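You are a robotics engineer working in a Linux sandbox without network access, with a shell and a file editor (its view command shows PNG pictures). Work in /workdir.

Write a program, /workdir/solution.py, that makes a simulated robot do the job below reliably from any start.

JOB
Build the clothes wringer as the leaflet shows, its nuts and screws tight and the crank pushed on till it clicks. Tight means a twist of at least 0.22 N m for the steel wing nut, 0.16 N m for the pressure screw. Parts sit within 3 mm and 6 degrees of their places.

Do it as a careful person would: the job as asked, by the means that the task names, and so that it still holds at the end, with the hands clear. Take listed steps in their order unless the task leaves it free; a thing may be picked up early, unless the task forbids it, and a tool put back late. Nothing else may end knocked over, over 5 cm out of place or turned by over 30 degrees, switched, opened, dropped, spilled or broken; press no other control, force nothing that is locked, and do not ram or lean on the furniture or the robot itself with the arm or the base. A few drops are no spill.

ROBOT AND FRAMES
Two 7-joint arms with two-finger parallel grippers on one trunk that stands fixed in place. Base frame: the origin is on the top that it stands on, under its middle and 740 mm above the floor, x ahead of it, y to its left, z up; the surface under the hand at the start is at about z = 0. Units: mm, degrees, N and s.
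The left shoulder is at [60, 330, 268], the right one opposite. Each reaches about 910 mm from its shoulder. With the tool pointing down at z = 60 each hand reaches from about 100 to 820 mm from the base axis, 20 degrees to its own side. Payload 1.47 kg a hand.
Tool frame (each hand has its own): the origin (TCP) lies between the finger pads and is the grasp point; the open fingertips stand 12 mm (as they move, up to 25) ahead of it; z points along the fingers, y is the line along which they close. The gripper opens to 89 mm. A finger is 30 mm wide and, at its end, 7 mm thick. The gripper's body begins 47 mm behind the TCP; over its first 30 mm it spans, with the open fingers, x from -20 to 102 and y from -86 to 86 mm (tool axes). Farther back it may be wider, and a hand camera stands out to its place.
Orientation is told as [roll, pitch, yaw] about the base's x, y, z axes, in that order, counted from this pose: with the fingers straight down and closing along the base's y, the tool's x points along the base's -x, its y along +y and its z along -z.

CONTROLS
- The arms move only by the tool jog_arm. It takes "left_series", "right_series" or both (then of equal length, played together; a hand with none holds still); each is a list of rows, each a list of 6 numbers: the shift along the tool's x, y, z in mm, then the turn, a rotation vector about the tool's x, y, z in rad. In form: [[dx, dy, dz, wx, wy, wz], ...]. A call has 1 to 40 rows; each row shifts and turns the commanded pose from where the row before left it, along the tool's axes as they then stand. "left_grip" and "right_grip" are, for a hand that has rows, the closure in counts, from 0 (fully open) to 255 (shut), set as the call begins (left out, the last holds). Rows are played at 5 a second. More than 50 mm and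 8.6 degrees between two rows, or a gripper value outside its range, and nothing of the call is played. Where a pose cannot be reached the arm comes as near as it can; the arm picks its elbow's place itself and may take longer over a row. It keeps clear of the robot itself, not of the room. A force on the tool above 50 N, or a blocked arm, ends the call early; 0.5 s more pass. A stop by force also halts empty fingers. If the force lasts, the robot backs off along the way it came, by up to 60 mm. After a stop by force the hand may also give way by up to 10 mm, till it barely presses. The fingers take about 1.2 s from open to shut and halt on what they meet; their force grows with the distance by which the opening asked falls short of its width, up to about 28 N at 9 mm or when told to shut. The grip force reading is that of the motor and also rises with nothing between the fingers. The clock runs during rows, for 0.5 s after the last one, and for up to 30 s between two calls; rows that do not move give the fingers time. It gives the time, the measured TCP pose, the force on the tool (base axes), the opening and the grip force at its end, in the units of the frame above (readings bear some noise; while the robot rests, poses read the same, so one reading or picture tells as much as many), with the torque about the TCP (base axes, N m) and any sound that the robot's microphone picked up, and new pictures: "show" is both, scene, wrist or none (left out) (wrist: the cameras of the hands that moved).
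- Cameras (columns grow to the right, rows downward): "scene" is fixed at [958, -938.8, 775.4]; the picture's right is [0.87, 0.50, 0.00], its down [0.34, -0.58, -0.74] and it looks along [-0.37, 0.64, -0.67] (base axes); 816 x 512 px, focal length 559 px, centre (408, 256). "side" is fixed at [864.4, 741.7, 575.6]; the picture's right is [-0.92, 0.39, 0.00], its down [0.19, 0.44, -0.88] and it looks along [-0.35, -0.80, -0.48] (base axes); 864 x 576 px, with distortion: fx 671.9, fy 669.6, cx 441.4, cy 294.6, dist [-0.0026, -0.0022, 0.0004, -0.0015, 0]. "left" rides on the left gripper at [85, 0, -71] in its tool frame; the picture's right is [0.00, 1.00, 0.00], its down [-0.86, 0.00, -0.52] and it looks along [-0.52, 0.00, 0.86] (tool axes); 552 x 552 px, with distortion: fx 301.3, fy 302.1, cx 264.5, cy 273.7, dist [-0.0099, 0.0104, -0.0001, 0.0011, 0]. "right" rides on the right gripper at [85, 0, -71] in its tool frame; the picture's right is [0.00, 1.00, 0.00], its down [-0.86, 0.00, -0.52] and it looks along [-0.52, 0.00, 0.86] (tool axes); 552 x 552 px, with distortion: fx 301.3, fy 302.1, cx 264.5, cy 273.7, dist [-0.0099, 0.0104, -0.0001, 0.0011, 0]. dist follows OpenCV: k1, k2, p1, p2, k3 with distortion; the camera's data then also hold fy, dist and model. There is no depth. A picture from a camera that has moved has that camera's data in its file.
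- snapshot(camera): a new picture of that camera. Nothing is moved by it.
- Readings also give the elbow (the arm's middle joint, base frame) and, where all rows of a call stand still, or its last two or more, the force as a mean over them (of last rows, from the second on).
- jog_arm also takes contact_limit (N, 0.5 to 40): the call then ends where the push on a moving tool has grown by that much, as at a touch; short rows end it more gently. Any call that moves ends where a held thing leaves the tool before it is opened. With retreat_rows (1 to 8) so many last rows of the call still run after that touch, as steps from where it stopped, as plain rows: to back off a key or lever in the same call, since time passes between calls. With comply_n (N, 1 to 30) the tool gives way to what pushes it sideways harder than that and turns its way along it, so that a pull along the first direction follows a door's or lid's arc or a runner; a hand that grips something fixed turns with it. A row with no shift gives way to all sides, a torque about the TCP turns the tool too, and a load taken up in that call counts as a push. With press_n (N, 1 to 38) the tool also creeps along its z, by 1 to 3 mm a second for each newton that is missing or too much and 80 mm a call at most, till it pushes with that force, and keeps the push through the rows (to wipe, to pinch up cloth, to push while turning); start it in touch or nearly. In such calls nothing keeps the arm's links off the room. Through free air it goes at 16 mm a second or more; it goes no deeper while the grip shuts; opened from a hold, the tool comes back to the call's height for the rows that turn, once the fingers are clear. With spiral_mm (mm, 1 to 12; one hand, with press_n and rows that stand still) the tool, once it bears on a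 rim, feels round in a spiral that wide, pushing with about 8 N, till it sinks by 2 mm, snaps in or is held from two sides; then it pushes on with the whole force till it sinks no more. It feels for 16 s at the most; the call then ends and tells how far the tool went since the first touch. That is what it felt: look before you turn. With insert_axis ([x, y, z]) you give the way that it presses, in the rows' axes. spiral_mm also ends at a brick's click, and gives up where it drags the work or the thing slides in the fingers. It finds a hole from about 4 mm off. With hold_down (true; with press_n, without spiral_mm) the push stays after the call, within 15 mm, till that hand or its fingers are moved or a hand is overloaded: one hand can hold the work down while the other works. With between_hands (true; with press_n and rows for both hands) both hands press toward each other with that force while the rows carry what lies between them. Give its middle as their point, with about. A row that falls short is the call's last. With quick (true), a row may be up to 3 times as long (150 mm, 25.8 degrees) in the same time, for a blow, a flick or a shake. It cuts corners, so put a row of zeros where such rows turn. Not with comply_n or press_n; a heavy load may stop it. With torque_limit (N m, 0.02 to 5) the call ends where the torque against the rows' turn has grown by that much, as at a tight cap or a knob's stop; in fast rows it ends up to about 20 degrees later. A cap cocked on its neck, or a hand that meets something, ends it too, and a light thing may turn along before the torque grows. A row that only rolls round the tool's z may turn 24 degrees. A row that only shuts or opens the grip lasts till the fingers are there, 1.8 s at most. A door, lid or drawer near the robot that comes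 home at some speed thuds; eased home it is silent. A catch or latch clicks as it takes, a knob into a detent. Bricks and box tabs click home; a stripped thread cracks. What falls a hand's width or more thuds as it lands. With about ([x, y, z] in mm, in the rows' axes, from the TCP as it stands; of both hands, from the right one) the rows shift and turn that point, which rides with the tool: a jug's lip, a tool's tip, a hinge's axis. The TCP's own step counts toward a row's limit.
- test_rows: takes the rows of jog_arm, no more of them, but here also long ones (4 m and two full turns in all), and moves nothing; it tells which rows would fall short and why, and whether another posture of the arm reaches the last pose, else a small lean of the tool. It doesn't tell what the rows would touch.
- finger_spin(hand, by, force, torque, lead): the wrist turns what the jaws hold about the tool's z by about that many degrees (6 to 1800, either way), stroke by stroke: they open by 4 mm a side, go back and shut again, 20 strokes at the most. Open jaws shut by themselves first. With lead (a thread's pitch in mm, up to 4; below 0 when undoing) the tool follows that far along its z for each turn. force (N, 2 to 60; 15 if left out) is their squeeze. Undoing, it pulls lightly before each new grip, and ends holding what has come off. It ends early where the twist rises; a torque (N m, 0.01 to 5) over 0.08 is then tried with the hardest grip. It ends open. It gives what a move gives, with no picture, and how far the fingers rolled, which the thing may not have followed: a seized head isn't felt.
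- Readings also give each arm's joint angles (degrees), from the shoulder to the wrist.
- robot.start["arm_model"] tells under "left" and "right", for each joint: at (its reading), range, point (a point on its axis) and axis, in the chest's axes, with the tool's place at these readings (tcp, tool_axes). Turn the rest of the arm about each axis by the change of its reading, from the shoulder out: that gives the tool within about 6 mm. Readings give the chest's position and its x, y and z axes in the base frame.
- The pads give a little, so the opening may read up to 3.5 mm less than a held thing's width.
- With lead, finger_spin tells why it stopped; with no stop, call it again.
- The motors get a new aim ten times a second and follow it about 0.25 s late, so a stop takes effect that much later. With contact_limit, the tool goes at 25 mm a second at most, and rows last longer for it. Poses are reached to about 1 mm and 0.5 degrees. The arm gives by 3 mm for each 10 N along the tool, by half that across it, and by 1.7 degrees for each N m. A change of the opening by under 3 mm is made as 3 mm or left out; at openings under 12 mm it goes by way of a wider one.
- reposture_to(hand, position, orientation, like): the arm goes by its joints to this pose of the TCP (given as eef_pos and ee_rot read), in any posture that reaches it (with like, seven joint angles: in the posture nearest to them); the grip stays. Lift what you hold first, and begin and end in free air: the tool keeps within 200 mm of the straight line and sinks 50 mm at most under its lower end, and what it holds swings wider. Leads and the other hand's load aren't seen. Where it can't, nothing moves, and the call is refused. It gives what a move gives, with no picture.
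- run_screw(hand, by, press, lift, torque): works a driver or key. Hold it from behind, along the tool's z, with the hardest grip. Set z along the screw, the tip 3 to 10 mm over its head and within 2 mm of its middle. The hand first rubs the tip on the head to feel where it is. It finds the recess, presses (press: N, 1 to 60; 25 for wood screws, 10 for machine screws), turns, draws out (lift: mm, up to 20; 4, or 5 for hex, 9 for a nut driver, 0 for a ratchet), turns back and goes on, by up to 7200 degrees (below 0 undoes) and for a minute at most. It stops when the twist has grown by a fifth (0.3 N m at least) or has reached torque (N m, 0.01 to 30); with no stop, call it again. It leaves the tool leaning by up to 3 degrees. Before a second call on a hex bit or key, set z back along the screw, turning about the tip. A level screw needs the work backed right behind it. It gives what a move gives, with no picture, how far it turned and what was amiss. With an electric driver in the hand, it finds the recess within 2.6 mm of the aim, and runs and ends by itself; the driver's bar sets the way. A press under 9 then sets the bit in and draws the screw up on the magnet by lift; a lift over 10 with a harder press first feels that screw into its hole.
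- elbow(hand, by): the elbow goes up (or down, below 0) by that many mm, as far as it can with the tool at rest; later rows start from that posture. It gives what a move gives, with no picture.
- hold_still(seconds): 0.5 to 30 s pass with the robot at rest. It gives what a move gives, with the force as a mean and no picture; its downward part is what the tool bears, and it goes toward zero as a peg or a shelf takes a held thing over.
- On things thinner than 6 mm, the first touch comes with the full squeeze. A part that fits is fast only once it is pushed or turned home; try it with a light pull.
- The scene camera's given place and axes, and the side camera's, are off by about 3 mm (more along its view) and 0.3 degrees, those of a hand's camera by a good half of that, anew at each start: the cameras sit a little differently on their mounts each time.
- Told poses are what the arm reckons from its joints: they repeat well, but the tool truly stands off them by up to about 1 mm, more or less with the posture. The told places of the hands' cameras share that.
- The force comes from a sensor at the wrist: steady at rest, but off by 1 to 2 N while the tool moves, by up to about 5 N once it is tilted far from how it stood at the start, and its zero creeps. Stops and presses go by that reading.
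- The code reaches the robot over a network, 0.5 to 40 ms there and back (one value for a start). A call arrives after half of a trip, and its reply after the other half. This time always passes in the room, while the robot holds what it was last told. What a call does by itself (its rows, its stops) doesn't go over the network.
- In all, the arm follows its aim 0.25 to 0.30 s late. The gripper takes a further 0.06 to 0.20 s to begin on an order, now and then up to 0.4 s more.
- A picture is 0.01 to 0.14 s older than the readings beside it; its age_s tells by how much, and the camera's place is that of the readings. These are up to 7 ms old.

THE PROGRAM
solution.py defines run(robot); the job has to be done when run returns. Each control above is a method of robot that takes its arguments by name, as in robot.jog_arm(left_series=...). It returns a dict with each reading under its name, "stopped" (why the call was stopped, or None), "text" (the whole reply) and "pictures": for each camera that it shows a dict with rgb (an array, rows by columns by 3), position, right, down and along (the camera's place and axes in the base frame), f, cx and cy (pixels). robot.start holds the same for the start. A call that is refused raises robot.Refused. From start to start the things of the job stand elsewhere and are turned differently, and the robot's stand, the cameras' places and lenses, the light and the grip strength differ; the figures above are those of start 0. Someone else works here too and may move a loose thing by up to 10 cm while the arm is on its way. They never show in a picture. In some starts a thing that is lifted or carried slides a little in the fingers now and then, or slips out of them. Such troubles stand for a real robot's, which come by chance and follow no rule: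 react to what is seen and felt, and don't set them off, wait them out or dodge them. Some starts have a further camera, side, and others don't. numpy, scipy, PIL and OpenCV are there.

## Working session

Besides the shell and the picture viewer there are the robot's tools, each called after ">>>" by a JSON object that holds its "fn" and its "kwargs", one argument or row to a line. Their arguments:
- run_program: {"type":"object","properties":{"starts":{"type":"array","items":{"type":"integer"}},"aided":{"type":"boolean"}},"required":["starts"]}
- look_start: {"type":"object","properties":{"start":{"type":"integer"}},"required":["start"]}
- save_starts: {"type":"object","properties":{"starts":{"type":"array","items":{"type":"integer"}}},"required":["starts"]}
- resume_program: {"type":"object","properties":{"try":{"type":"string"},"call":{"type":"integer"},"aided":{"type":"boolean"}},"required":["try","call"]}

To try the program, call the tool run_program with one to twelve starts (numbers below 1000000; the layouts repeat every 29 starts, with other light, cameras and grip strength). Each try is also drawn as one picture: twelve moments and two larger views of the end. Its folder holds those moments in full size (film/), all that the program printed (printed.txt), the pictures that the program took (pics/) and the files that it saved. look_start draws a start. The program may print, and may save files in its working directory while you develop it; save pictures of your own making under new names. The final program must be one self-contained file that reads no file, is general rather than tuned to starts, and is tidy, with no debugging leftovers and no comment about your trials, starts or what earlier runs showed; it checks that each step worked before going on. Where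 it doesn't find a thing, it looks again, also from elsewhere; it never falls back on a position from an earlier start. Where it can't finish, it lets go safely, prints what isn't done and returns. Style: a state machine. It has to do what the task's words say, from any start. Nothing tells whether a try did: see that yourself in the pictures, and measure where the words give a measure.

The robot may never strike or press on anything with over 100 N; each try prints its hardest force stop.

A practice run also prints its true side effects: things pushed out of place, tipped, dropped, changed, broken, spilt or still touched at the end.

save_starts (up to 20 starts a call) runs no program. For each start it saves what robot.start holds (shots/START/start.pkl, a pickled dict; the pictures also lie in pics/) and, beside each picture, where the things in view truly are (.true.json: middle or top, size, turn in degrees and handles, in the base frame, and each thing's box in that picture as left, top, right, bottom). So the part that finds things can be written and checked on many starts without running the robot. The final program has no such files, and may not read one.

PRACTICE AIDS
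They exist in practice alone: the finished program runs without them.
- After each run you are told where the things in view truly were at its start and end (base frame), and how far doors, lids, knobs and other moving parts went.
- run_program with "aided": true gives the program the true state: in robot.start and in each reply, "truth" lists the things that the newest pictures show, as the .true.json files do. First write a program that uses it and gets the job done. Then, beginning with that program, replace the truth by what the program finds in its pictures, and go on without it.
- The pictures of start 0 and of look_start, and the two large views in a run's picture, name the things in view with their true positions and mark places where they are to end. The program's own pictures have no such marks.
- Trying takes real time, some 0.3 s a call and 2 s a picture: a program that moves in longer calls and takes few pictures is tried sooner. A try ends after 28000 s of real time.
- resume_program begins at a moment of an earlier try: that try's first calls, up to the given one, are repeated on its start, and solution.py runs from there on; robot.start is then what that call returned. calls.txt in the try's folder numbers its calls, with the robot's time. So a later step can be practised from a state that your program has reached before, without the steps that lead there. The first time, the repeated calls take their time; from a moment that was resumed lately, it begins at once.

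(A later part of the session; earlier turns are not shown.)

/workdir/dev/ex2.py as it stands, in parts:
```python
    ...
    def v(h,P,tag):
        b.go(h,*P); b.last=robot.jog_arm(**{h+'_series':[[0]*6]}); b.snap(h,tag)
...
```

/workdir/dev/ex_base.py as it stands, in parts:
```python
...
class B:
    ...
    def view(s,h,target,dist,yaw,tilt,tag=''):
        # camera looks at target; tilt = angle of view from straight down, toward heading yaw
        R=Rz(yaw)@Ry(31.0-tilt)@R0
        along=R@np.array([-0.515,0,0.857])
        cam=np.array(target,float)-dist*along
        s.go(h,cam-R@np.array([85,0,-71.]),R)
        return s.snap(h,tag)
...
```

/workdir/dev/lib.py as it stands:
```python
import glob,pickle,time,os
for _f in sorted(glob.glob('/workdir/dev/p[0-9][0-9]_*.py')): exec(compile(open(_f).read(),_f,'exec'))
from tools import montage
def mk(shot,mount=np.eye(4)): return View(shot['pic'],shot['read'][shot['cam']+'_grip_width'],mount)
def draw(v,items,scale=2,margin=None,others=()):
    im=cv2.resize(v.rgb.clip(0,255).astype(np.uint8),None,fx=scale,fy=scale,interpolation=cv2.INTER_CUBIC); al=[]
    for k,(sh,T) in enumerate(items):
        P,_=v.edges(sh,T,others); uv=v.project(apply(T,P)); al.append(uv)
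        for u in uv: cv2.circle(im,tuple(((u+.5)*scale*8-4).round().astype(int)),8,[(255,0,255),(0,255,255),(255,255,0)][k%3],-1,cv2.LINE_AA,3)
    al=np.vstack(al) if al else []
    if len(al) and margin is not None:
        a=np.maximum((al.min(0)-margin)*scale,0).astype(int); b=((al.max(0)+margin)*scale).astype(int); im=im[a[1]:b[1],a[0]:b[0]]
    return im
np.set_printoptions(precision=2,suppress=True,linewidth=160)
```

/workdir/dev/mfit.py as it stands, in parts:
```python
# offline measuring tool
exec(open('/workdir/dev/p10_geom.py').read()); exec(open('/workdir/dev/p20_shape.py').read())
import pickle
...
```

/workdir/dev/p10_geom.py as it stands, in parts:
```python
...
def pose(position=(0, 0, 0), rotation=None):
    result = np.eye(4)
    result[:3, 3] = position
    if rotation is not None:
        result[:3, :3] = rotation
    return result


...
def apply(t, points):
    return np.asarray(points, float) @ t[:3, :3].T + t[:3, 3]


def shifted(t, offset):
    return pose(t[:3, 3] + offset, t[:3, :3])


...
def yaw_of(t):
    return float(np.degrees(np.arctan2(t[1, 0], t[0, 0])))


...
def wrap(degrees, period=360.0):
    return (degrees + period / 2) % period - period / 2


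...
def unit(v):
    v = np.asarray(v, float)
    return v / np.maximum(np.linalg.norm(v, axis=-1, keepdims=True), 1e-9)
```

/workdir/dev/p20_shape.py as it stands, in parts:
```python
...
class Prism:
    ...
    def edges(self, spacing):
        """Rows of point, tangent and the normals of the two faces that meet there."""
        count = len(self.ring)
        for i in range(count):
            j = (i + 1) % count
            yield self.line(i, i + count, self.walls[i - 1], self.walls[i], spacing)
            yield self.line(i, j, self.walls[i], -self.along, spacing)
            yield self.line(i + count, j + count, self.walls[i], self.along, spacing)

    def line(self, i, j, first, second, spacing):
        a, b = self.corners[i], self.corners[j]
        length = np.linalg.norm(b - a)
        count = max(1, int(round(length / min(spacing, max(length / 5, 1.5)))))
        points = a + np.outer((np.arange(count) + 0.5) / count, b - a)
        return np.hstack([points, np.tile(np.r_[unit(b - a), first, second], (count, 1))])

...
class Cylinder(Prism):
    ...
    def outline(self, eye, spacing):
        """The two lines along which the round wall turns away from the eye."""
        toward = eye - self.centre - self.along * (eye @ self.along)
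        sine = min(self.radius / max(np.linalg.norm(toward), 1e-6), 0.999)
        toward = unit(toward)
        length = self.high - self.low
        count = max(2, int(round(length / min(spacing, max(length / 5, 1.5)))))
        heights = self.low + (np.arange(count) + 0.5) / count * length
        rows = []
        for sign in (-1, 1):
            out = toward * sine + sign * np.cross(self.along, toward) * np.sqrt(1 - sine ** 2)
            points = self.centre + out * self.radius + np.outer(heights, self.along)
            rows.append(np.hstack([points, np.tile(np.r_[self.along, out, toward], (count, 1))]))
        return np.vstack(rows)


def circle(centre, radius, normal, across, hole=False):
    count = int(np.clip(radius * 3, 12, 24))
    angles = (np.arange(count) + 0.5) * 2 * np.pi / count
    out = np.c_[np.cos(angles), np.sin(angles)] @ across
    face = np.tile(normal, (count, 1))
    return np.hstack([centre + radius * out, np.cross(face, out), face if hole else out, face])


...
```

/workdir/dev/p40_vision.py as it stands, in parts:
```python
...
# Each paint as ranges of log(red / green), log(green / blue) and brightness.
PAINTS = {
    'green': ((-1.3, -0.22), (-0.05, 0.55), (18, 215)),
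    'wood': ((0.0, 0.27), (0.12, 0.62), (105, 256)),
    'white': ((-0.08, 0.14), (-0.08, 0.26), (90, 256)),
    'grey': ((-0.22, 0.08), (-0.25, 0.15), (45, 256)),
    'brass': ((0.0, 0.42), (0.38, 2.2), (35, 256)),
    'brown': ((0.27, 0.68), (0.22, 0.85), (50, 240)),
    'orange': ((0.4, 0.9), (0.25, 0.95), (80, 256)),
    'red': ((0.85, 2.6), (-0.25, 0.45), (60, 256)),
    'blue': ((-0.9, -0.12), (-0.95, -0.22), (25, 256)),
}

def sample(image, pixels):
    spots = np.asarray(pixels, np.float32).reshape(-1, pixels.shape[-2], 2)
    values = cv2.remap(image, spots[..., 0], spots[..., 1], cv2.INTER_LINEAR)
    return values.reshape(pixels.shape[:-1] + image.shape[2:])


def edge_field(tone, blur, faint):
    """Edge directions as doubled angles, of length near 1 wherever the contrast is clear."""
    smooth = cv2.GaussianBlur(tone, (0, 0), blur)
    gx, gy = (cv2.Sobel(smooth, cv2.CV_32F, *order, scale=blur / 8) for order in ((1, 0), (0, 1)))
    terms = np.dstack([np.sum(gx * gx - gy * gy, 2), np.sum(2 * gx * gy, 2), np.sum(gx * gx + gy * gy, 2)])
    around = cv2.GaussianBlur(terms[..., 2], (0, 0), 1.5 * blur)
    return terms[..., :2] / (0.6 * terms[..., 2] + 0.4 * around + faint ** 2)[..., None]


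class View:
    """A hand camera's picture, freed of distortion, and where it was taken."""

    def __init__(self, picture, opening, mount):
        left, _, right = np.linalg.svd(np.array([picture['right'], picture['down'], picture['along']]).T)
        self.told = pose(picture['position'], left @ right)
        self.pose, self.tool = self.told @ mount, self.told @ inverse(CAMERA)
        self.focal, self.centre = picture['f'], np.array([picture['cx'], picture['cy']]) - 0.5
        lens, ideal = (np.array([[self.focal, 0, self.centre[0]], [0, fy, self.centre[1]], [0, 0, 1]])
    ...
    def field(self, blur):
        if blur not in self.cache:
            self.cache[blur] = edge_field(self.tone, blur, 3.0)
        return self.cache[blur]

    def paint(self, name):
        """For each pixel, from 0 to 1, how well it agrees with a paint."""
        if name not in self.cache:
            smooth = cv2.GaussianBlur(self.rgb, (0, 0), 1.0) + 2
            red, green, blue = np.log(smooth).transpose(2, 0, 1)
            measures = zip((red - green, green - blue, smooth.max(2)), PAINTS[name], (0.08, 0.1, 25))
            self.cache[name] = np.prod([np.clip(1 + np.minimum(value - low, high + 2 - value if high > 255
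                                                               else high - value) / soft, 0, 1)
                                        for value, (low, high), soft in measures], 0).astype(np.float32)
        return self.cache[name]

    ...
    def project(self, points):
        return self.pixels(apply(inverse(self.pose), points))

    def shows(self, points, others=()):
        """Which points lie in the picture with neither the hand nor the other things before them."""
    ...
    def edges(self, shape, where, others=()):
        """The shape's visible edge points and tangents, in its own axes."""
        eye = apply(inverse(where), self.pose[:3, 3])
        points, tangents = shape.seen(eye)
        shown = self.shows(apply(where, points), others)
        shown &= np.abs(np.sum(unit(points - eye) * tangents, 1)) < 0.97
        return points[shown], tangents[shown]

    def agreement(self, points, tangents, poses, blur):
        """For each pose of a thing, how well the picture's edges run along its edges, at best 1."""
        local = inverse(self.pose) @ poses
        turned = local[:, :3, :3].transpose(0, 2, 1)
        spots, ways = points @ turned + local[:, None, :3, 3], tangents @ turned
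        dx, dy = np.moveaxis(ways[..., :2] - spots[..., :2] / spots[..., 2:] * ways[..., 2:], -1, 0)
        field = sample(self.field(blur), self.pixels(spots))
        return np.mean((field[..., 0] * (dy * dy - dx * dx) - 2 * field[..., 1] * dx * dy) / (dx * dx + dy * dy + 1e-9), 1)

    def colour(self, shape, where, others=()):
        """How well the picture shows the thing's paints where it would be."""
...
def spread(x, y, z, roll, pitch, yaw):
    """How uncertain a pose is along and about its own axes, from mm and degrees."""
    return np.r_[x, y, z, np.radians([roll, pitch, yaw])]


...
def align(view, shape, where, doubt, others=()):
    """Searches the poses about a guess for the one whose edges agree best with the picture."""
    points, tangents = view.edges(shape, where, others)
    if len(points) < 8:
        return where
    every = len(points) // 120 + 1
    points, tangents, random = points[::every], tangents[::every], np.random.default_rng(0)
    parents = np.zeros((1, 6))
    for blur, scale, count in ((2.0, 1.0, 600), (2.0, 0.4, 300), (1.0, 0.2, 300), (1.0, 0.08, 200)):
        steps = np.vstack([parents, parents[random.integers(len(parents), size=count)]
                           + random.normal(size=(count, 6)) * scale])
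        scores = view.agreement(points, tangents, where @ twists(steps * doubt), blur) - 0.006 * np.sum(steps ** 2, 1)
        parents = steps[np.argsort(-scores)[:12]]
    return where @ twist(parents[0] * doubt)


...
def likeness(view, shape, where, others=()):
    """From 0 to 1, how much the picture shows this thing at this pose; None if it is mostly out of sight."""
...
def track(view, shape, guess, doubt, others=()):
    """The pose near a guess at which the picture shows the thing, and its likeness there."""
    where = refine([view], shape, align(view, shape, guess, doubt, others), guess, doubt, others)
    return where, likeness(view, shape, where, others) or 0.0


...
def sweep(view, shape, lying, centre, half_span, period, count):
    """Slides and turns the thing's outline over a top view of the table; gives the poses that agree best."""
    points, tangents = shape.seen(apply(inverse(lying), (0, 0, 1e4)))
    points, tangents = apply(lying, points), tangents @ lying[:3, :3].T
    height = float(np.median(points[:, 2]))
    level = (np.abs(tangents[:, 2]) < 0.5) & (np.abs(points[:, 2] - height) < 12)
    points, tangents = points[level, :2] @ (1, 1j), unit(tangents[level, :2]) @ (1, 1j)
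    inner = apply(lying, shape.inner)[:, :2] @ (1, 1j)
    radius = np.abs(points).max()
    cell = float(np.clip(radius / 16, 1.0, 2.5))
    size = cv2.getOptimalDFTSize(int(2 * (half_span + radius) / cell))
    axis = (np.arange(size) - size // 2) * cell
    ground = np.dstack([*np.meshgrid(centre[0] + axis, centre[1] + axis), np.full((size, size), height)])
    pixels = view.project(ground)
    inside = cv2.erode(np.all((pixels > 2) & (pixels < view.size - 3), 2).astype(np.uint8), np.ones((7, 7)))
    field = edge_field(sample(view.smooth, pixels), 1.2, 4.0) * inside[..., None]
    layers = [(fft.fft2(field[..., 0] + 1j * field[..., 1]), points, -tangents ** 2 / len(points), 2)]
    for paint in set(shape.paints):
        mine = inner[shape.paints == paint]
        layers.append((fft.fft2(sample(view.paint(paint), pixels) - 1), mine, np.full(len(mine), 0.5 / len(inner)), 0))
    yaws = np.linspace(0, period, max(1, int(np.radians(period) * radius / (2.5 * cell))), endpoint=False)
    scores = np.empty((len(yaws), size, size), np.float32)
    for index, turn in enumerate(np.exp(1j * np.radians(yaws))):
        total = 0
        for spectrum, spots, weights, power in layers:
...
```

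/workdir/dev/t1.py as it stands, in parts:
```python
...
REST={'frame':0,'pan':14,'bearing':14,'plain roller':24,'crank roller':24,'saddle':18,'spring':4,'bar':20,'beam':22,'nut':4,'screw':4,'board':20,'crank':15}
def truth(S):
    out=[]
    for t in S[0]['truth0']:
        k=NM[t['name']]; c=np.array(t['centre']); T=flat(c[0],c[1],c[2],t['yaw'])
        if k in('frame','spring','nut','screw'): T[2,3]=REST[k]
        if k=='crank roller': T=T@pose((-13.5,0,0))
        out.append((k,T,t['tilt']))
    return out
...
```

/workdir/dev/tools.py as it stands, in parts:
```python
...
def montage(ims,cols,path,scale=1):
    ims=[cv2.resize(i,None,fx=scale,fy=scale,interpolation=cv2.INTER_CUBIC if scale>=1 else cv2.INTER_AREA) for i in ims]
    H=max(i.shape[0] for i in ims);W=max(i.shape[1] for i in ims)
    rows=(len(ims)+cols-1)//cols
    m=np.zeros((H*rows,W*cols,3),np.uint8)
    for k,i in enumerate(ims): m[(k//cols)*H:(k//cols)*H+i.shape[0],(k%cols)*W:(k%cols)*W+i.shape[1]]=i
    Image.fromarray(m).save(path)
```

```bash
cd /workdir/dev; python - <<'E'
s=open('p20_shape.py').read()
s=s.replace('np.tile(np.r_[unit(b - a), first, second], (count, 1))','np.tile(np.r_[(b - a) / count, first, second], (count, 1))')
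s=s.replace('"""Rows of point, tangent and the normals of the two faces that meet there."""','"""Rows of a point, the piece of edge that it stands for and the normals of the faces that meet there."""')
s=s.replace('np.tile(np.r_[self.along, out, toward], (count, 1))','np.tile(np.r_[self.along * length / count, out, toward], (count, 1))')
s=s.replace('    return np.hstack([centre + radius * out, np.cross(face, out), face if hole else out, face])','    pieces = np.cross(face, out) * 2 * np.pi * radius / count\n    return np.hstack([centre + radius * out, pieces, face if hole else out, face])')
open('p20_shape.py','w').write(s)
s=open('p40_vision.py').read()
s=s.replace('unit(points - eye) * tangents, 1)) < 0.97','unit(points - eye) * unit(tangents), 1)) < 0.97')
s=s.replace('''    height = float(np.median(points[:, 2]))
    level = (np.abs(tangents[:, 2]) < 0.5) & (np.abs(points[:, 2] - height) < 12)
    points, tangents = points[level, :2] @ (1, 1j), unit(tangents[level, :2]) @ (1, 1j)
''','''    lengths = np.linalg.norm(tangents[:, :2], axis=1)
    nearness = np.exp(-((points[:, 2, None] - points[:, 2]) / 6) ** 2)
    height = points[np.argmax(nearness @ lengths), 2]
    level = (lengths > 0.3) & (np.abs(points[:, 2] - height) < 12)
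    points, tangents = points[level, :2] @ (1, 1j), tangents[level, :2] @ (1, 1j)
''')
s=s.replace('-tangents ** 2 / len(points), 2)','-tangents ** 2 / np.abs(tangents) / lengths[level].sum(), 2)')
open('p40_vision.py','w').write(s)
E
python t1.py
```

```text
1 [0.5, 0.5, 0.46] 0.58 err [-1.32 -1.32  2.01] 0.02 0.21 mount [-1.39 -1.22  1.25 -0.07  0.03  0.06] [0.62, 0.6, 0.52] 0.28 0.3
5 [0.51, 0.47, 0.46] 0.61 err [ 0.12 -0.29  1.25] -0.3 0.24 mount [ 1.17 -0.76  0.23  0.05  0.08  0.02] [0.64, 0.62, 0.68] 0.22 0.28
6 [0.51, 0.45, 0.41] 0.63 err [-0.28  0.13  2.08] -0.08 0.2 mount [ 0.8  -0.3   0.18  0.18  0.11  0.04] [0.64, 0.7, 0.58] 0.22 0.29
7 [0.47, 0.41, 0.39] 0.41 err [-2.33  2.9  -0.06] -0.09 0.17 mount [-0.17 -0.31 -0.39  0.03  0.11  0.07] [0.42, 0.52, 0.37] 0.22 0.28
10 [0.46, 0.42, 0.4] 0.44 err [0.13 2.28 0.4 ] -0.45 0.04 mount [-0.67 -1.33  0.92  0.05  0.2   0.14] [0.45, 0.42, 0.37] 0.22 0.28
14 [0.51, 0.43, 0.41] 0.23 err [4.23 3.36 0.16] -1.72 0.32 mount [ 0.53  1.11  0.87  0.15 -0.04 -0.04] [0.24, 0.14, 0.32] 0.22 0.27
15 [0.51, 0.45, 0.42] 0.36 err [-1.75  3.55 -0.41] -0.45 0.18 mount [ 0.18 -1.15 -0.7  -0.04 -0.04 -0.03] [0.37, 0.5, 0.2] 0.22 0.27
22 [0.47, 0.44, 0.42] 0.55 err [-0.64  0.78  0.47] 0.66 0.12 mount [ 0.77 -0.65  0.66  0.18 -0.02 -0.04] [0.59, 0.63, 0.58] 0.22 0.27
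23 [0.49, 0.45, 0.41] 0.39 err [ 0.13 -0.74  0.58] -0.85 0.16 mount [ 0.17 -0.54  0.4   0.05  0.05  0.03] [0.38, 0.42, 0.46] 0.22 0.27
```

```bash
cd /workdir/dev; cat > t2.py <<'E'
from t1 import *
ims=[]
for s in (14,7):
    S=pickle.load(open(f'../runs/009_start{s}/shots.pkl','rb')); tr=truth(S); F=[T for k,T,_ in tr if k=='frame'][0]
    vs=[mk(x) for x in S]; v=vs[5]
    c=sweep(v,FRAME,np.eye(4),(460,F[1,3]+30),250,180,3)
    for a,T in c: print(round(a,2),(T-F)[:3,3],wrap(yaw_of(T)-yaw_of(F),180))
    ims.append(draw(v,[(FRAME,c[0][1]),(FRAME,F)],1.5)[:560])
    f=v.field(1.0); hsv=np.dstack([(np.arctan2(f[...,1],f[...,0])/np.pi+1)*90,np.full(f.shape[:2],255),np.clip(np.linalg.norm(f,axis=2)*220,0,255)]).astype(np.uint8)
    ims.append(cv2.resize(cv2.cvtColor(hsv,cv2.COLOR_HSV2RGB),None,fx=1.5,fy=1.5)[:560])
    print(v.colour(FRAME,F),likeness(v,FRAME,F))
montage(ims,2,'../pics/m.png')
E
python t2.py
```

```text
0.51 [ 8.  12.5  0. ] -2.000000000000014
0.43 [  3. -15.   0.] 0.3076923076922924
0.41 [45.5 12.5  0. ] 0.3076923076922924
0.9780051708221436 0.5104539677481851
0.47 [ 0.  12.5  0. ] 0.3076923076922924
0.41 [  0. -15.   0.] 0.3076923076922924
0.39 [42.5  7.5  0. ] -2.000000000000014
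0.9561246633529663 0.2942756377181183
```

View /workdir/pics/m.png

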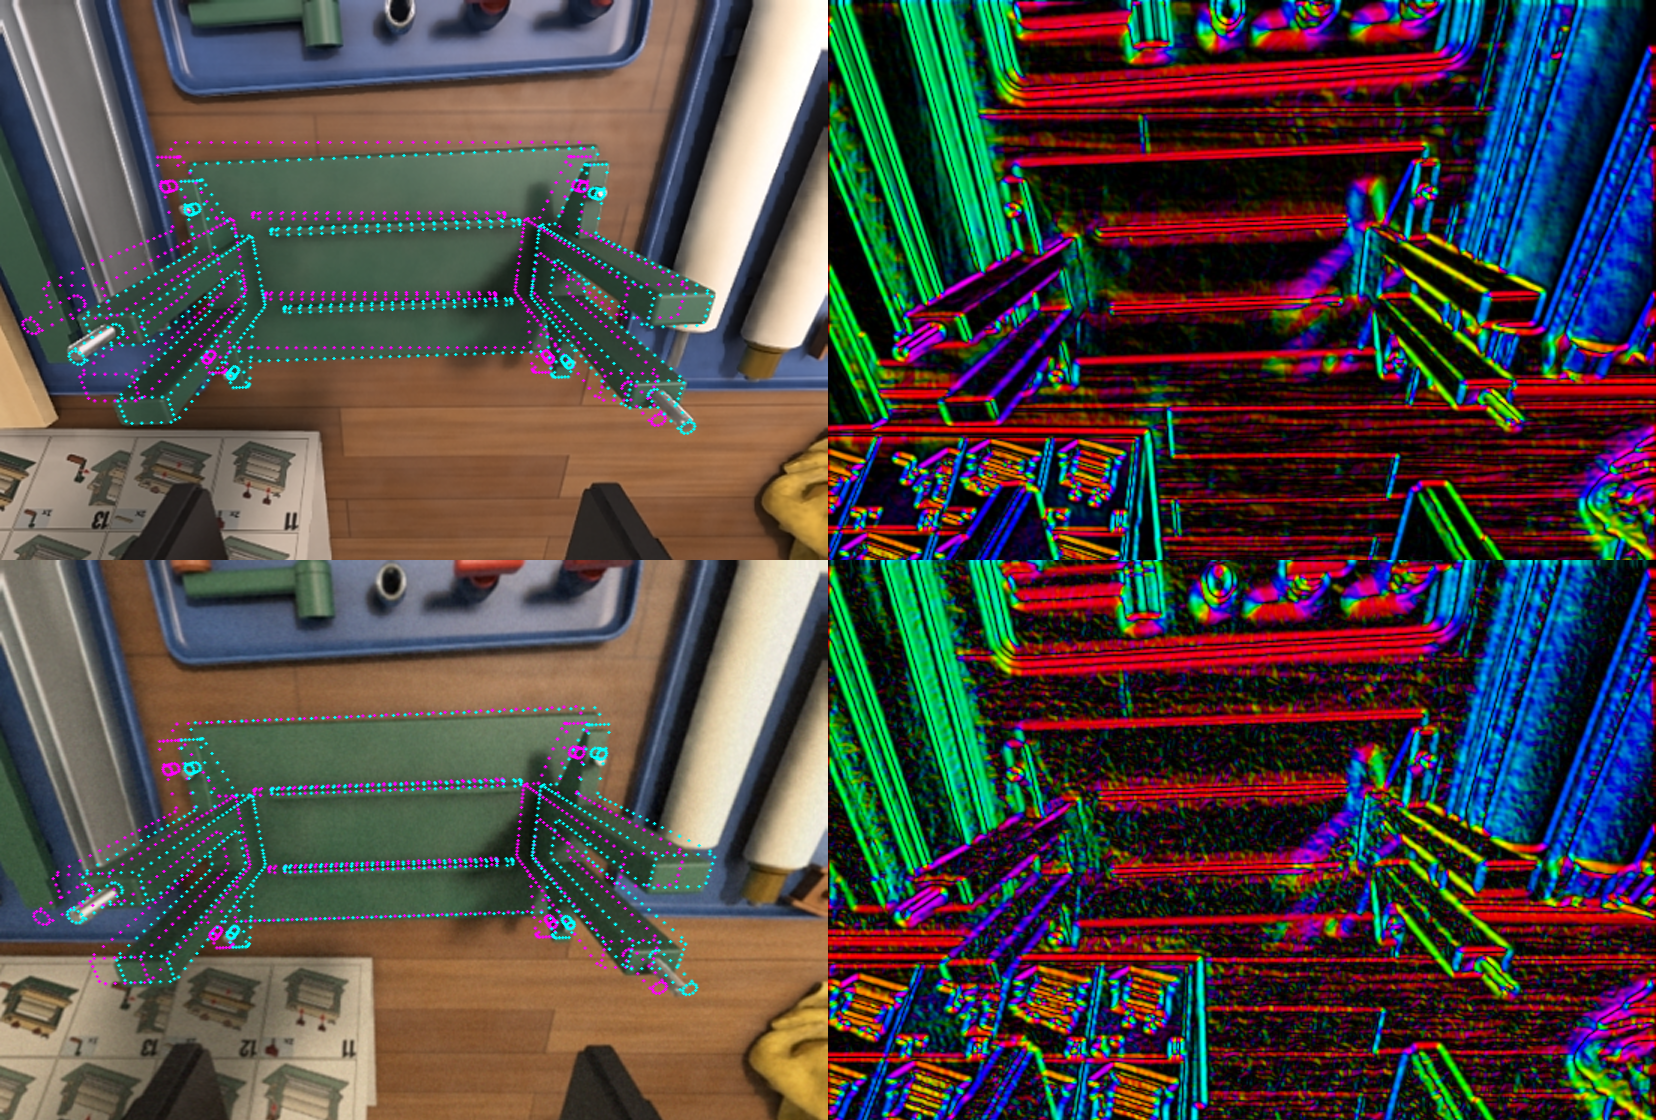

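```bash
cd /workdir/dev; python - <<'E'
s=open('p40_vision.py').read()
s=s.replace('''    return terms[..., :2] / (0.6 * terms[..., 2] + 0.4 * around + faint ** 2)[..., None]
''','''    field = terms[..., :2] / (0.6 * terms[..., 2] + 0.4 * around + faint ** 2)[..., None]
    return 1.3 * field - 0.8 * cv2.GaussianBlur(field, (0, 0), 3 * blur)
''')
s=s.replace('((2.0, 1.0, 600), (2.0, 0.4, 300), (1.0, 0.2, 300), (1.0, 0.08, 200))','((2.5, 1.0, 700), (2.5, 0.4, 300), (1.0, 0.2, 300), (1.0, 0.08, 200))')
open('p40_vision.py','w').write(s)
E
cat > t3.py <<'E'
from t1 import *
import sys
PER={'spring':0,'crank':360,'crank roller':360}
DB={'frame':spread(12,5,.7,.2,.2,1.5),'pan':spread(5,3,1.5,1,.7,1),'bearing':spread(2.5,2.5,1,1,1,5),'saddle':spread(2.5,2.5,1,1,1,5),
'plain roller':spread(6,3,1.5,.01,.7,1),'crank roller':spread(6,3,1.5,.01,.7,1),'spring':spread(2,2,1,1,1,.01),'bar':spread(5,3,2,2,.7,1),'beam':spread(5,3,2,2,.7,1),
'nut':spread(2,2,1,1,1,7),'screw':spread(3,3,1,1,1,6),'board':spread(6,4,3,7,2,1.5),'crank':spread(3,3,1,1,1,2)}
WH={'frame':[5],'pan':[0,2],'bar':[0,2],'beam':[0,2],'board':[0,1,2,3],'bearing':[1,3],'saddle':[1,3],'plain roller':[1,3],'crank roller':[1,3],'spring':[4],'nut':[4],'screw':[4],'crank':[4]}
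def detect(v,k,c,span,n=6):
    sh=SHAPES[k]; cs=sweep(v,sh,pose((0,0,REST[k])),c,span,PER.get(k,180),n)
    return sorted([(*track(v,sh,T,DB[k])[::-1],a) for a,T in cs],key=lambda x:-x[0])
if __name__=='__main__':
  kinds=sys.argv[1].split(',') if len(sys.argv)>1 else list(WH)
  R={k:[] for k in kinds}; ims=[]
  for s in (1,5,6,7,10,14,15,22,23):
    S=pickle.load(open(f'../runs/009_start{s}/shots.pkl','rb')); tr=truth(S); F=[T for k,T,_ in tr if k=='frame'][0]
    vs=[mk(x) for x in S]
    for k in kinds:
        for i in WH[k]:
            v=vs[i]; c={5:(460,F[1,3]),4:(630,F[1,3]),0:(520,F[1,3]+330),2:(520,F[1,3]+330)}.get(i,(520,F[1,3]-330)); t0=time.time()
            d=detect(v,k,c,200,8); dt=time.time()-t0
            ts=[T for kk,T,_ in tr if kk==k and np.linalg.norm(T[:2,3]-c)<300]
            if k in('nut','screw'): ts.append(shifted(ts[0],(0,56,0)))
            if k=='crank': ts=[d[0][1]]
            tol=12 if k in('nut','screw') else 6
            good=lambda T,G:np.linalg.norm(T[:2,3]-G[:2,3])<tol and (k in('spring',) or abs(wrap(yaw_of(T)-yaw_of(G),PER.get(k,180)))<12)
            best=[max([q for q,T,a in d if good(T,G)],default=0) for G in ts]
            rank=[min([sum(b>a for _,_,b in d) for q,T,a in d if good(T,G)],default=9) for G in ts]
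            fal=max([q for q,T,a in d if not any(good(T,G) for G in ts)],default=0)
            R[k].append((min(best),fal,max(rank),dt))
            if min(best)<fal+.08 and len(ims)<12: print('weak',s,k,i,np.round(best,2),round(fal,2)); ims.append(cv2.resize(draw(v,[(SHAPES[k],T) for q,T,a in d[:3]],2,15),(400,400)))
  for k in kinds:
    a=np.array(R[k]); print(k,'true min/med',a[:,0].min().round(2),np.median(a[:,0]).round(2),'false med/max',np.median(a[:,1]).round(2),a[:,1].max().round(2),'minmargin',(a[:,0]-a[:,1]).min().round(2),'rank',a[:,2].max(),'t',a[:,3].mean().round(2))
  if ims: montage(ims,4,'../pics/m.png')
E
time python t3.py
```

```text
weak 1 pan 0 [0.72] 0.64
weak 1 bearing 1 [0.2  0.39] 0.35
weak 1 bearing 3 [0.   0.58] 0.5
weak 1 plain roller 1 [0] 0.87
weak 1 plain roller 3 [0] 0.91
weak 1 crank roller 1 [0] 0.67
weak 1 crank roller 3 [0] 0.75
weak 1 spring 4 [0 0] 0.47
weak 1 nut 4 [0.54 0.73] 0.47
weak 1 screw 4 [0 0] 0.15
weak 5 board 0 [0.68] 0.63
weak 5 bearing 1 [0.28 0.53] 0.3
frame true min/med 0.35 0.45 false med/max 0.13 0.19 minmargin 0.19 rank 1.0 t 0.59
pan true min/med 0.0 0.62 false med/max 0.53 0.65 minmargin -0.51 rank 9.0 t 0.29
bar true min/med 0.77 0.93 false med/max 0.56 0.64 minmargin 0.19 rank 0.0 t 0.25
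beam true min/med 1.0 1.16 false med/max 0.56 0.68 minmargin 0.49 rank 0.0 t 0.25
board true min/med 0.47 0.94 false med/max 0.58 0.9 minmargin -0.0 rank 0.0 t 0.27
bearing true min/med 0.0 0.0 false med/max 0.31 0.5 minmargin -0.5 rank 9.0 t 0.2
saddle true min/med 0.41 0.5 false med/max 0.3 0.52 minmargin 0.07 rank 1.0 t 0.2
plain roller true min/med 0.0 0.0 false med/max 0.84 0.92 minmargin -0.92 rank 9.0 t 0.3
crank roller true min/med 0.0 0.0 false med/max 0.66 0.77 minmargin -0.77 rank 9.0 t 0.62
spring true min/med 0.0 0.0 false med/max 0.46 0.52 minmargin -0.52 rank 9.0 t 0.19
nut true min/med 0.0 0.51 false med/max 0.37 0.47 minmargin -0.29 rank 9.0 t 0.2
screw true min/med 0.0 0.0 false med/max 0.18 0.22 minmargin -0.22 rank 9.0 t 0.24
crank true min/med 0.63 0.67 false med/max 0.19 0.39 minmargin 0.26 rank 0.0 t 0.36/workdir/dev/p10_geom.py:61: RuntimeWarning: invalid value encountered in remainder
  return (degrees + period / 2) % period - period / 2

real	1m3.891s
user	1m8.042s
sys	0m0.323s
```

View /workdir/pics/m.png

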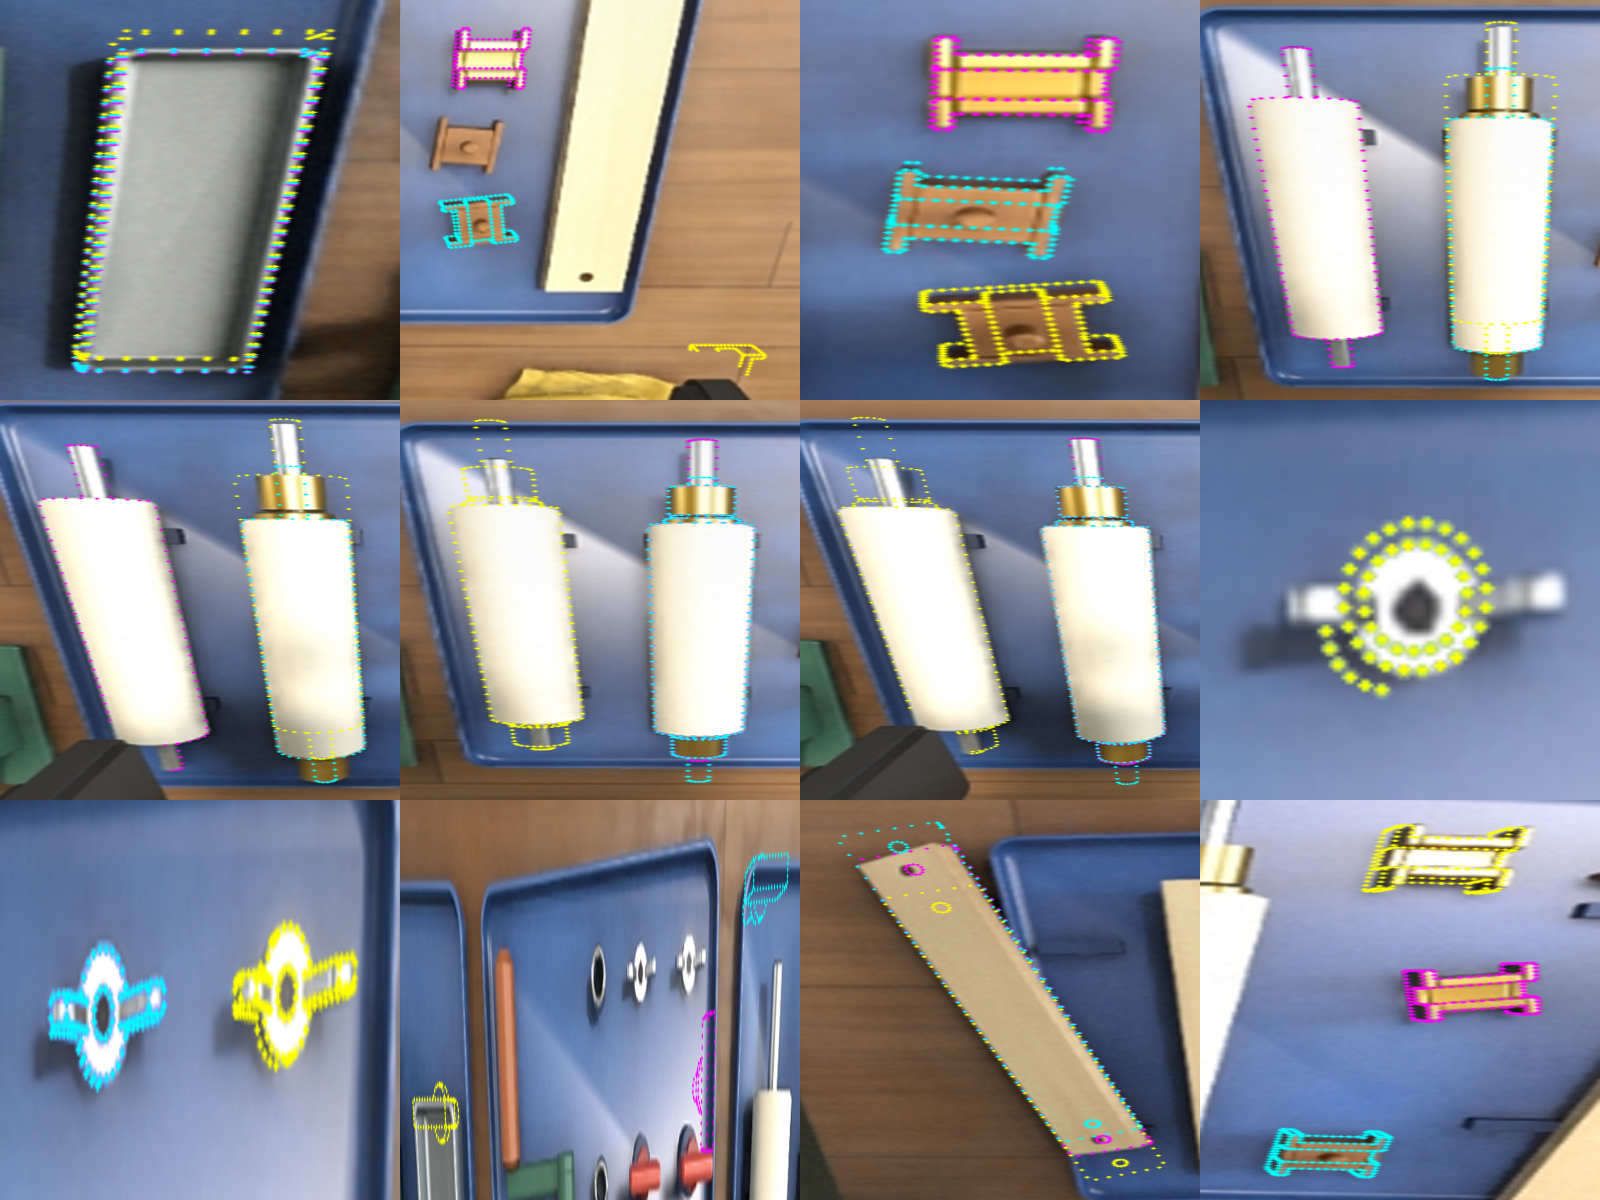

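```bash
cd /workdir/dev; cat > t4.py <<'E'
from t3 import *
D={}
for s in (1,5,6,7,10,14,15,22,23):
    S=pickle.load(open(f'../runs/009_start{s}/shots.pkl','rb')); tr=truth(S); vs=[mk(x) for x in S]
    F=[T for k,T,_ in tr if k=='frame'][0]
    tr.append(('crank',detect(vs[4],'crank',(630,F[1,3]),200)[0][1],0))
    if s==1: print([(k,T[:3,3],round(yaw_of(T))) for k,T,_ in tr if 'roller' in k or k=='bearing'])
    for k,T,tl in tr:
        sh=SHAPES[k]
        if not len(sh.inner) or tl>5: continue
        for i in WH[k]:
            v=vs[i]; P=apply(T,sh.inner); ok=v.shows(P)
            if not ok.any() or 'roller' in k: 
                if 'roller' not in k: continue
                T=detect(v,k,T[:2,3],30,2)[0][1]; P=apply(T,sh.inner); ok=v.shows(P)
            c=sample(cv2.GaussianBlur(v.rgb,(0,0),1)+2,v.project(P[ok]))
            for p,cc in zip(sh.paints[ok],c): D.setdefault((k,p),[]).append([np.log(cc[0]/cc[1]),np.log(cc[1]/cc[2]),cc.max()])
    for i in (0,1):
        v=vs[i]; P=np.array([[330+a,F[1,3]+(60 if i==0 else -100)+b,0] for a in range(-20,21,10) for b in range(-40,41,10)]); ok=v.shows(P)
        if ok.any():
            for cc in sample(cv2.GaussianBlur(v.rgb,(0,0),1)+2,v.project(P[ok])): D.setdefault(('table',''),[]).append([np.log(cc[0]/cc[1]),np.log(cc[1]/cc[2]),cc.max()])
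for k,a in D.items():
    q=np.percentile(a,[3,15,50,85,97],axis=0); print(k[0],k[1],len(a),q[:,0],q[:,1],q[:,2].round())
E
python t4.py
```

```text
[('plain roller', array([ 531., -377.,   24.]), 90), ('crank roller', array([ 531. , -462.5,   24. ]), 90), ('bearing', array([ 646., -518.,   14.]), 90), ('bearing', array([ 571., -518.,   14.]), 90)]
frame green 2430 [-0.54 -0.48 -0.39 -0.29 -0.22] [0.12 0.16 0.22 0.29 0.34] [ 43.  56.  78. 102. 119.]
pan grey 2186 [-0.23 -0.14 -0.04 -0.    0.04] [-0.24 -0.13 -0.    0.06  0.1 ] [ 37.  57. 105. 195. 225.]
bearing brass 792 [-0.    0.01  0.07  0.18  0.26] [-0.    0.04  0.18  0.54  0.75] [ 92. 156. 214. 250. 256.]
saddle brown 468 [0.17 0.29 0.36 0.43 0.49] [0.01 0.26 0.43 0.55 0.68] [ 73.  98. 152. 187. 208.]
board wood 1195 [-0.    0.    0.06  0.14  0.2 ] [0.07 0.16 0.25 0.35 0.39] [205. 231. 254. 257. 257.]
bar green 900 [-0.42 -0.38 -0.32 -0.26 -0.21] [0.11 0.14 0.21 0.26 0.3 ] [ 87.  99. 113. 130. 143.]
beam wood 720 [0.04 0.09 0.12 0.16 0.21] [0.24 0.26 0.32 0.37 0.41] [188. 213. 237. 256. 257.]
screw red 63 [0.42 0.48 0.61 0.69 0.85] [0.01 0.04 0.09 0.13 0.18] [168. 192. 215. 245. 255.]
crank green 81 [-0.45 -0.41 -0.38 -0.31 -0.26] [0.1  0.15 0.2  0.25 0.3 ] [ 87. 100. 112. 129. 149.]
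crank orange 99 [0.34 0.38 0.46 0.55 0.57] [0.18 0.24 0.34 0.43 0.49] [159. 169. 193. 226. 234.]
table  662 [-0.41 -0.04  0.28  0.36  0.39] [0.15 0.25 0.34 0.42 0.48] [ 54.  70. 109. 156. 209.]
```

```bash
cd /workdir/dev; python - <<'E'
import re
s=open('p40_vision.py').read()
a=s.index("PAINTS = {"); b=s.index("}\n",a)
s=s[:a]+'''PAINTS = {
    'green': ((-0.8, -0.22), (0.05, 0.42), (20, 200)),
    'wood': ((-0.02, 0.22), (0.1, 0.48), (120, 300)),
    'white': ((-0.06, 0.12), (-0.06, 0.24), (90, 300)),
    'grey': ((-0.2, 0.06), (-0.2, 0.12), (40, 300)),
    'brass': ((-0.02, 0.24), (0.04, 1.5), (60, 300)),
    'brown': ((0.26, 0.55), (0.22, 0.75), (55, 235)),
    'orange': ((0.33, 0.7), (0.2, 0.65), (90, 300)),
    'red': ((0.45, 2.0), (-0.15, 0.2), (70, 300)),
    'blue': ((-0.9, -0.12), (-0.95, -0.22), (25, 300)),
'''+s[b:]
s=s.replace('''np.minimum(value - low, high + 2 - value if high > 255
                                                               else high - value) / soft''','np.minimum(value - low, high - value) / soft')
s=s.replace('''        return np.mean((field[..., 0] * (dy * dy - dx * dx) - 2 * field[..., 1] * dx * dy) / (dx * dx + dy * dy + 1e-9), 1)
''','''        along = (field[..., 0] * (dy * dy - dx * dx) - 2 * field[..., 1] * dx * dy) / (dx * dx + dy * dy + 1e-9)
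        weights = np.sum((unit(tangents) @ unit(tangents).T) ** 8, 1) ** -0.6
        return along @ weights / weights.sum()
''')
open('p40_vision.py','w').write(s)
s=open('t1.py').read()
s=s.replace("        if k=='crank roller': T=T@pose((-13.5,0,0))","        if 'roller' in k: T=T@pose(rotation=rot(Z,-90))\n        if k=='crank roller': T=T@pose((-13.5,0,0))")
open('t1.py','w').write(s)
s=open('t3.py').read()
s=s.replace("'spring':0,","'spring':1,").replace("ims.append(cv2.resize(draw(v,[(SHAPES[k],T) for q,T,a in d[:3]],2,15),(400,400)))","im=draw(v,[(SHAPES[k],T) for q,T,a in d[:3]],2,15); f=400/max(im.shape); ims.append(cv2.resize(im,None,fx=f,fy=f))").replace('fal+.08','fal+.05')
open('t3.py','w').write(s)
E
time python t3.py
```

```text
weak 5 saddle 1 [0.   0.51] 0.35
weak 5 screw 4 [0.43 0.53] 0.4
weak 6 pan 0 [0.44] 0.42
weak 6 pan 2 [0.33] 0.37
weak 10 pan 0 [0] 0.42
weak 10 pan 2 [0] 0.46
weak 10 screw 4 [0.37 0.63] 0.34
weak 14 crank roller 1 [0.61] 0.56
weak 22 bearing 1 [0.  0.3] 0.43
weak 22 bearing 3 [0.   0.61] 0.24
weak 22 screw 4 [0.34 0.52] 0.34
weak 23 pan 2 [0] 0.42
frame true min/med 0.34 0.52 false med/max 0.09 0.16 minmargin 0.18 rank 1.0 t 0.78
pan true min/med 0.0 0.56 false med/max 0.42 0.54 minmargin -0.46 rank 9.0 t 0.32
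bar true min/med 0.68 0.88 false med/max 0.46 0.5 minmargin 0.31 rank 0.0 t 0.28
beam true min/med 0.92 1.19 false med/max 0.45 0.54 minmargin 0.54 rank 0.0 t 0.27
board true min/med 0.7 1.03 false med/max 0.45 0.79 minmargin 0.3 rank 0.0 t 0.3
bearing true min/med 0.0 0.46 false med/max 0.24 0.43 minmargin -0.43 rank 9.0 t 0.21
saddle true min/med 0.0 0.49 false med/max 0.26 0.4 minmargin -0.35 rank 9.0 t 0.21
plain roller true min/med 0.76 0.89 false med/max 0.61 0.72 minmargin 0.13 rank 4.0 t 0.33
crank roller true min/med 0.49 0.68 false med/max 0.58 0.69 minmargin 0.05 rank 0.0 t 0.68
spring true min/med 0.59 0.66 false med/max 0.48 0.56 minmargin 0.06 rank 3.0 t 0.21
nut true min/med 0.34 0.53 false med/max 0.38 0.47 minmargin 0.04 rank 1.0 t 0.24
screw true min/med 0.34 0.41 false med/max 0.34 0.4 minmargin -0.01 rank 2.0 t 0.25
crank true min/med 0.62 0.68 false med/max 0.22 0.36 minmargin 0.39 rank 0.0 t 0.39
real	1m10.752s
user	1m15.388s
sys	0m0.492s
```

View /workdir/pics/m.png

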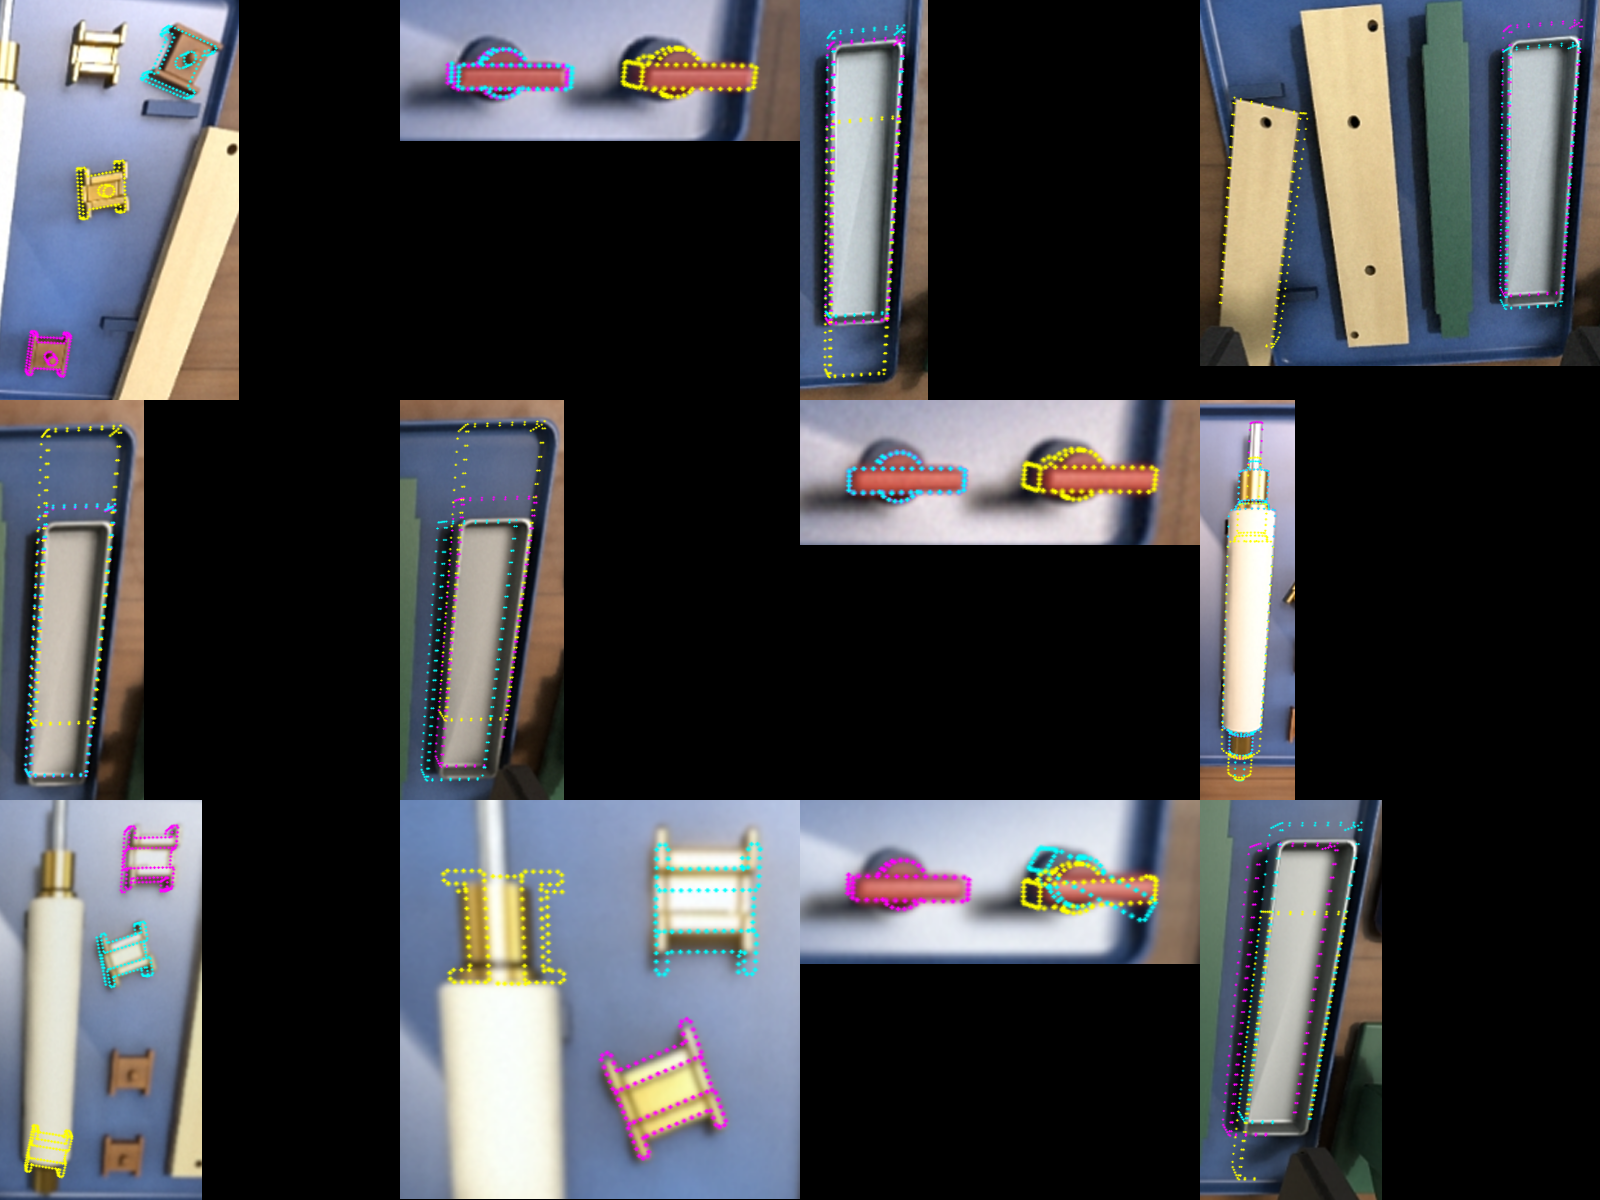

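```bash
cd /workdir/dev; python - <<'E'
s=open('p40_vision.py').read()
s=s.replace('''    around = cv2.GaussianBlur(terms[..., 2], (0, 0), 1.5 * blur)
''','''    terms = cv2.GaussianBlur(terms, (0, 0), 0.7 * blur)
    around = cv2.GaussianBlur(terms[..., 2], (0, 0), 1.5 * blur)
''')
s=s.replace('''        weights = np.sum((unit(tangents) @ unit(tangents).T) ** 8, 1) ** -0.6
        return along @ weights / weights.sum()
''','''        return along @ balance(tangents)
''')
s=s.replace('''class View:''','''def balance(tangents):
    """Weights that keep a few short edges from being outvoted by many parallel ones."""
    weights = np.sum((unit(tangents) @ unit(tangents).T) ** 8, 1) ** -0.6
    return weights / weights.sum()


class View:''')
s=s.replace('''    points, tangents = points[level, :2] @ (1, 1j), tangents[level, :2] @ (1, 1j)
''','''    weights = balance(tangents[level, :2]) * np.sqrt(lengths[level])
    points, tangents = points[level, :2] @ (1, 1j), unit(tangents[level, :2]) @ (1, 1j)
''')
s=s.replace('-tangents ** 2 / np.abs(tangents) / lengths[level].sum(), 2)','-tangents ** 2 * weights / weights.sum(), 2)')
s=s.replace('field = edge_field(sample(view.smooth, pixels), 1.2, 4.0)','field = edge_field(sample(view.smooth, pixels), 1.0, 4.0)')
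open('p40_vision.py','w').write(s)
E
time python t3.py
```

```text
weak 1 pan 0 [0.56] 0.52
weak 5 screw 4 [0.4 0.5] 0.37
weak 6 pan 2 [0.46] 0.47
weak 10 pan 0 [0.48] 0.49
weak 10 screw 4 [0.35 0.55] 0.34
weak 14 pan 0 [0.49] 0.45
weak 15 pan 0 [0.46] 0.47
weak 15 nut 4 [0.  0.5] 0.26
weak 22 bearing 1 [0.42 0.18] 0.21
weak 22 screw 4 [0.33 0.5 ] 0.31
weak 23 spring 4 [0.71 0.56] 0.52
weak 23 screw 4 [0.34 0.57] 0.35
frame true min/med 0.32 0.46 false med/max 0.15 0.16 minmargin 0.17 rank 0.0 t 0.74
pan true min/med 0.45 0.55 false med/max 0.42 0.52 minmargin -0.01 rank 0.0 t 0.3
bar true min/med 0.62 0.77 false med/max 0.41 0.44 minmargin 0.26 rank 0.0 t 0.26
beam true min/med 0.98 1.04 false med/max 0.4 0.5 minmargin 0.53 rank 0.0 t 0.27
board true min/med 0.6 0.88 false med/max 0.4 0.68 minmargin 0.13 rank 0.0 t 0.3
bearing true min/med 0.18 0.42 false med/max 0.21 0.27 minmargin -0.03 rank 1.0 t 0.21
saddle true min/med 0.35 0.41 false med/max 0.22 0.31 minmargin 0.07 rank 1.0 t 0.21
plain roller true min/med 0.69 0.8 false med/max 0.56 0.64 minmargin 0.13 rank 2.0 t 0.32
crank roller true min/med 0.46 0.61 false med/max 0.5 0.6 minmargin 0.06 rank 0.0 t 0.65
spring true min/med 0.56 0.63 false med/max 0.52 0.53 minmargin 0.05 rank 3.0 t 0.2
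nut true min/med 0.0 0.43 false med/max 0.27 0.29 minmargin -0.26 rank 9.0 t 0.22
screw true min/med 0.33 0.38 false med/max 0.31 0.37 minmargin -0.01 rank 1.0 t 0.23
crank true min/med 0.56 0.61 false med/max 0.2 0.33 minmargin 0.33 rank 0.0 t 0.37
real	1m7.982s
user	1m12.947s
sys	0m0.414s
```

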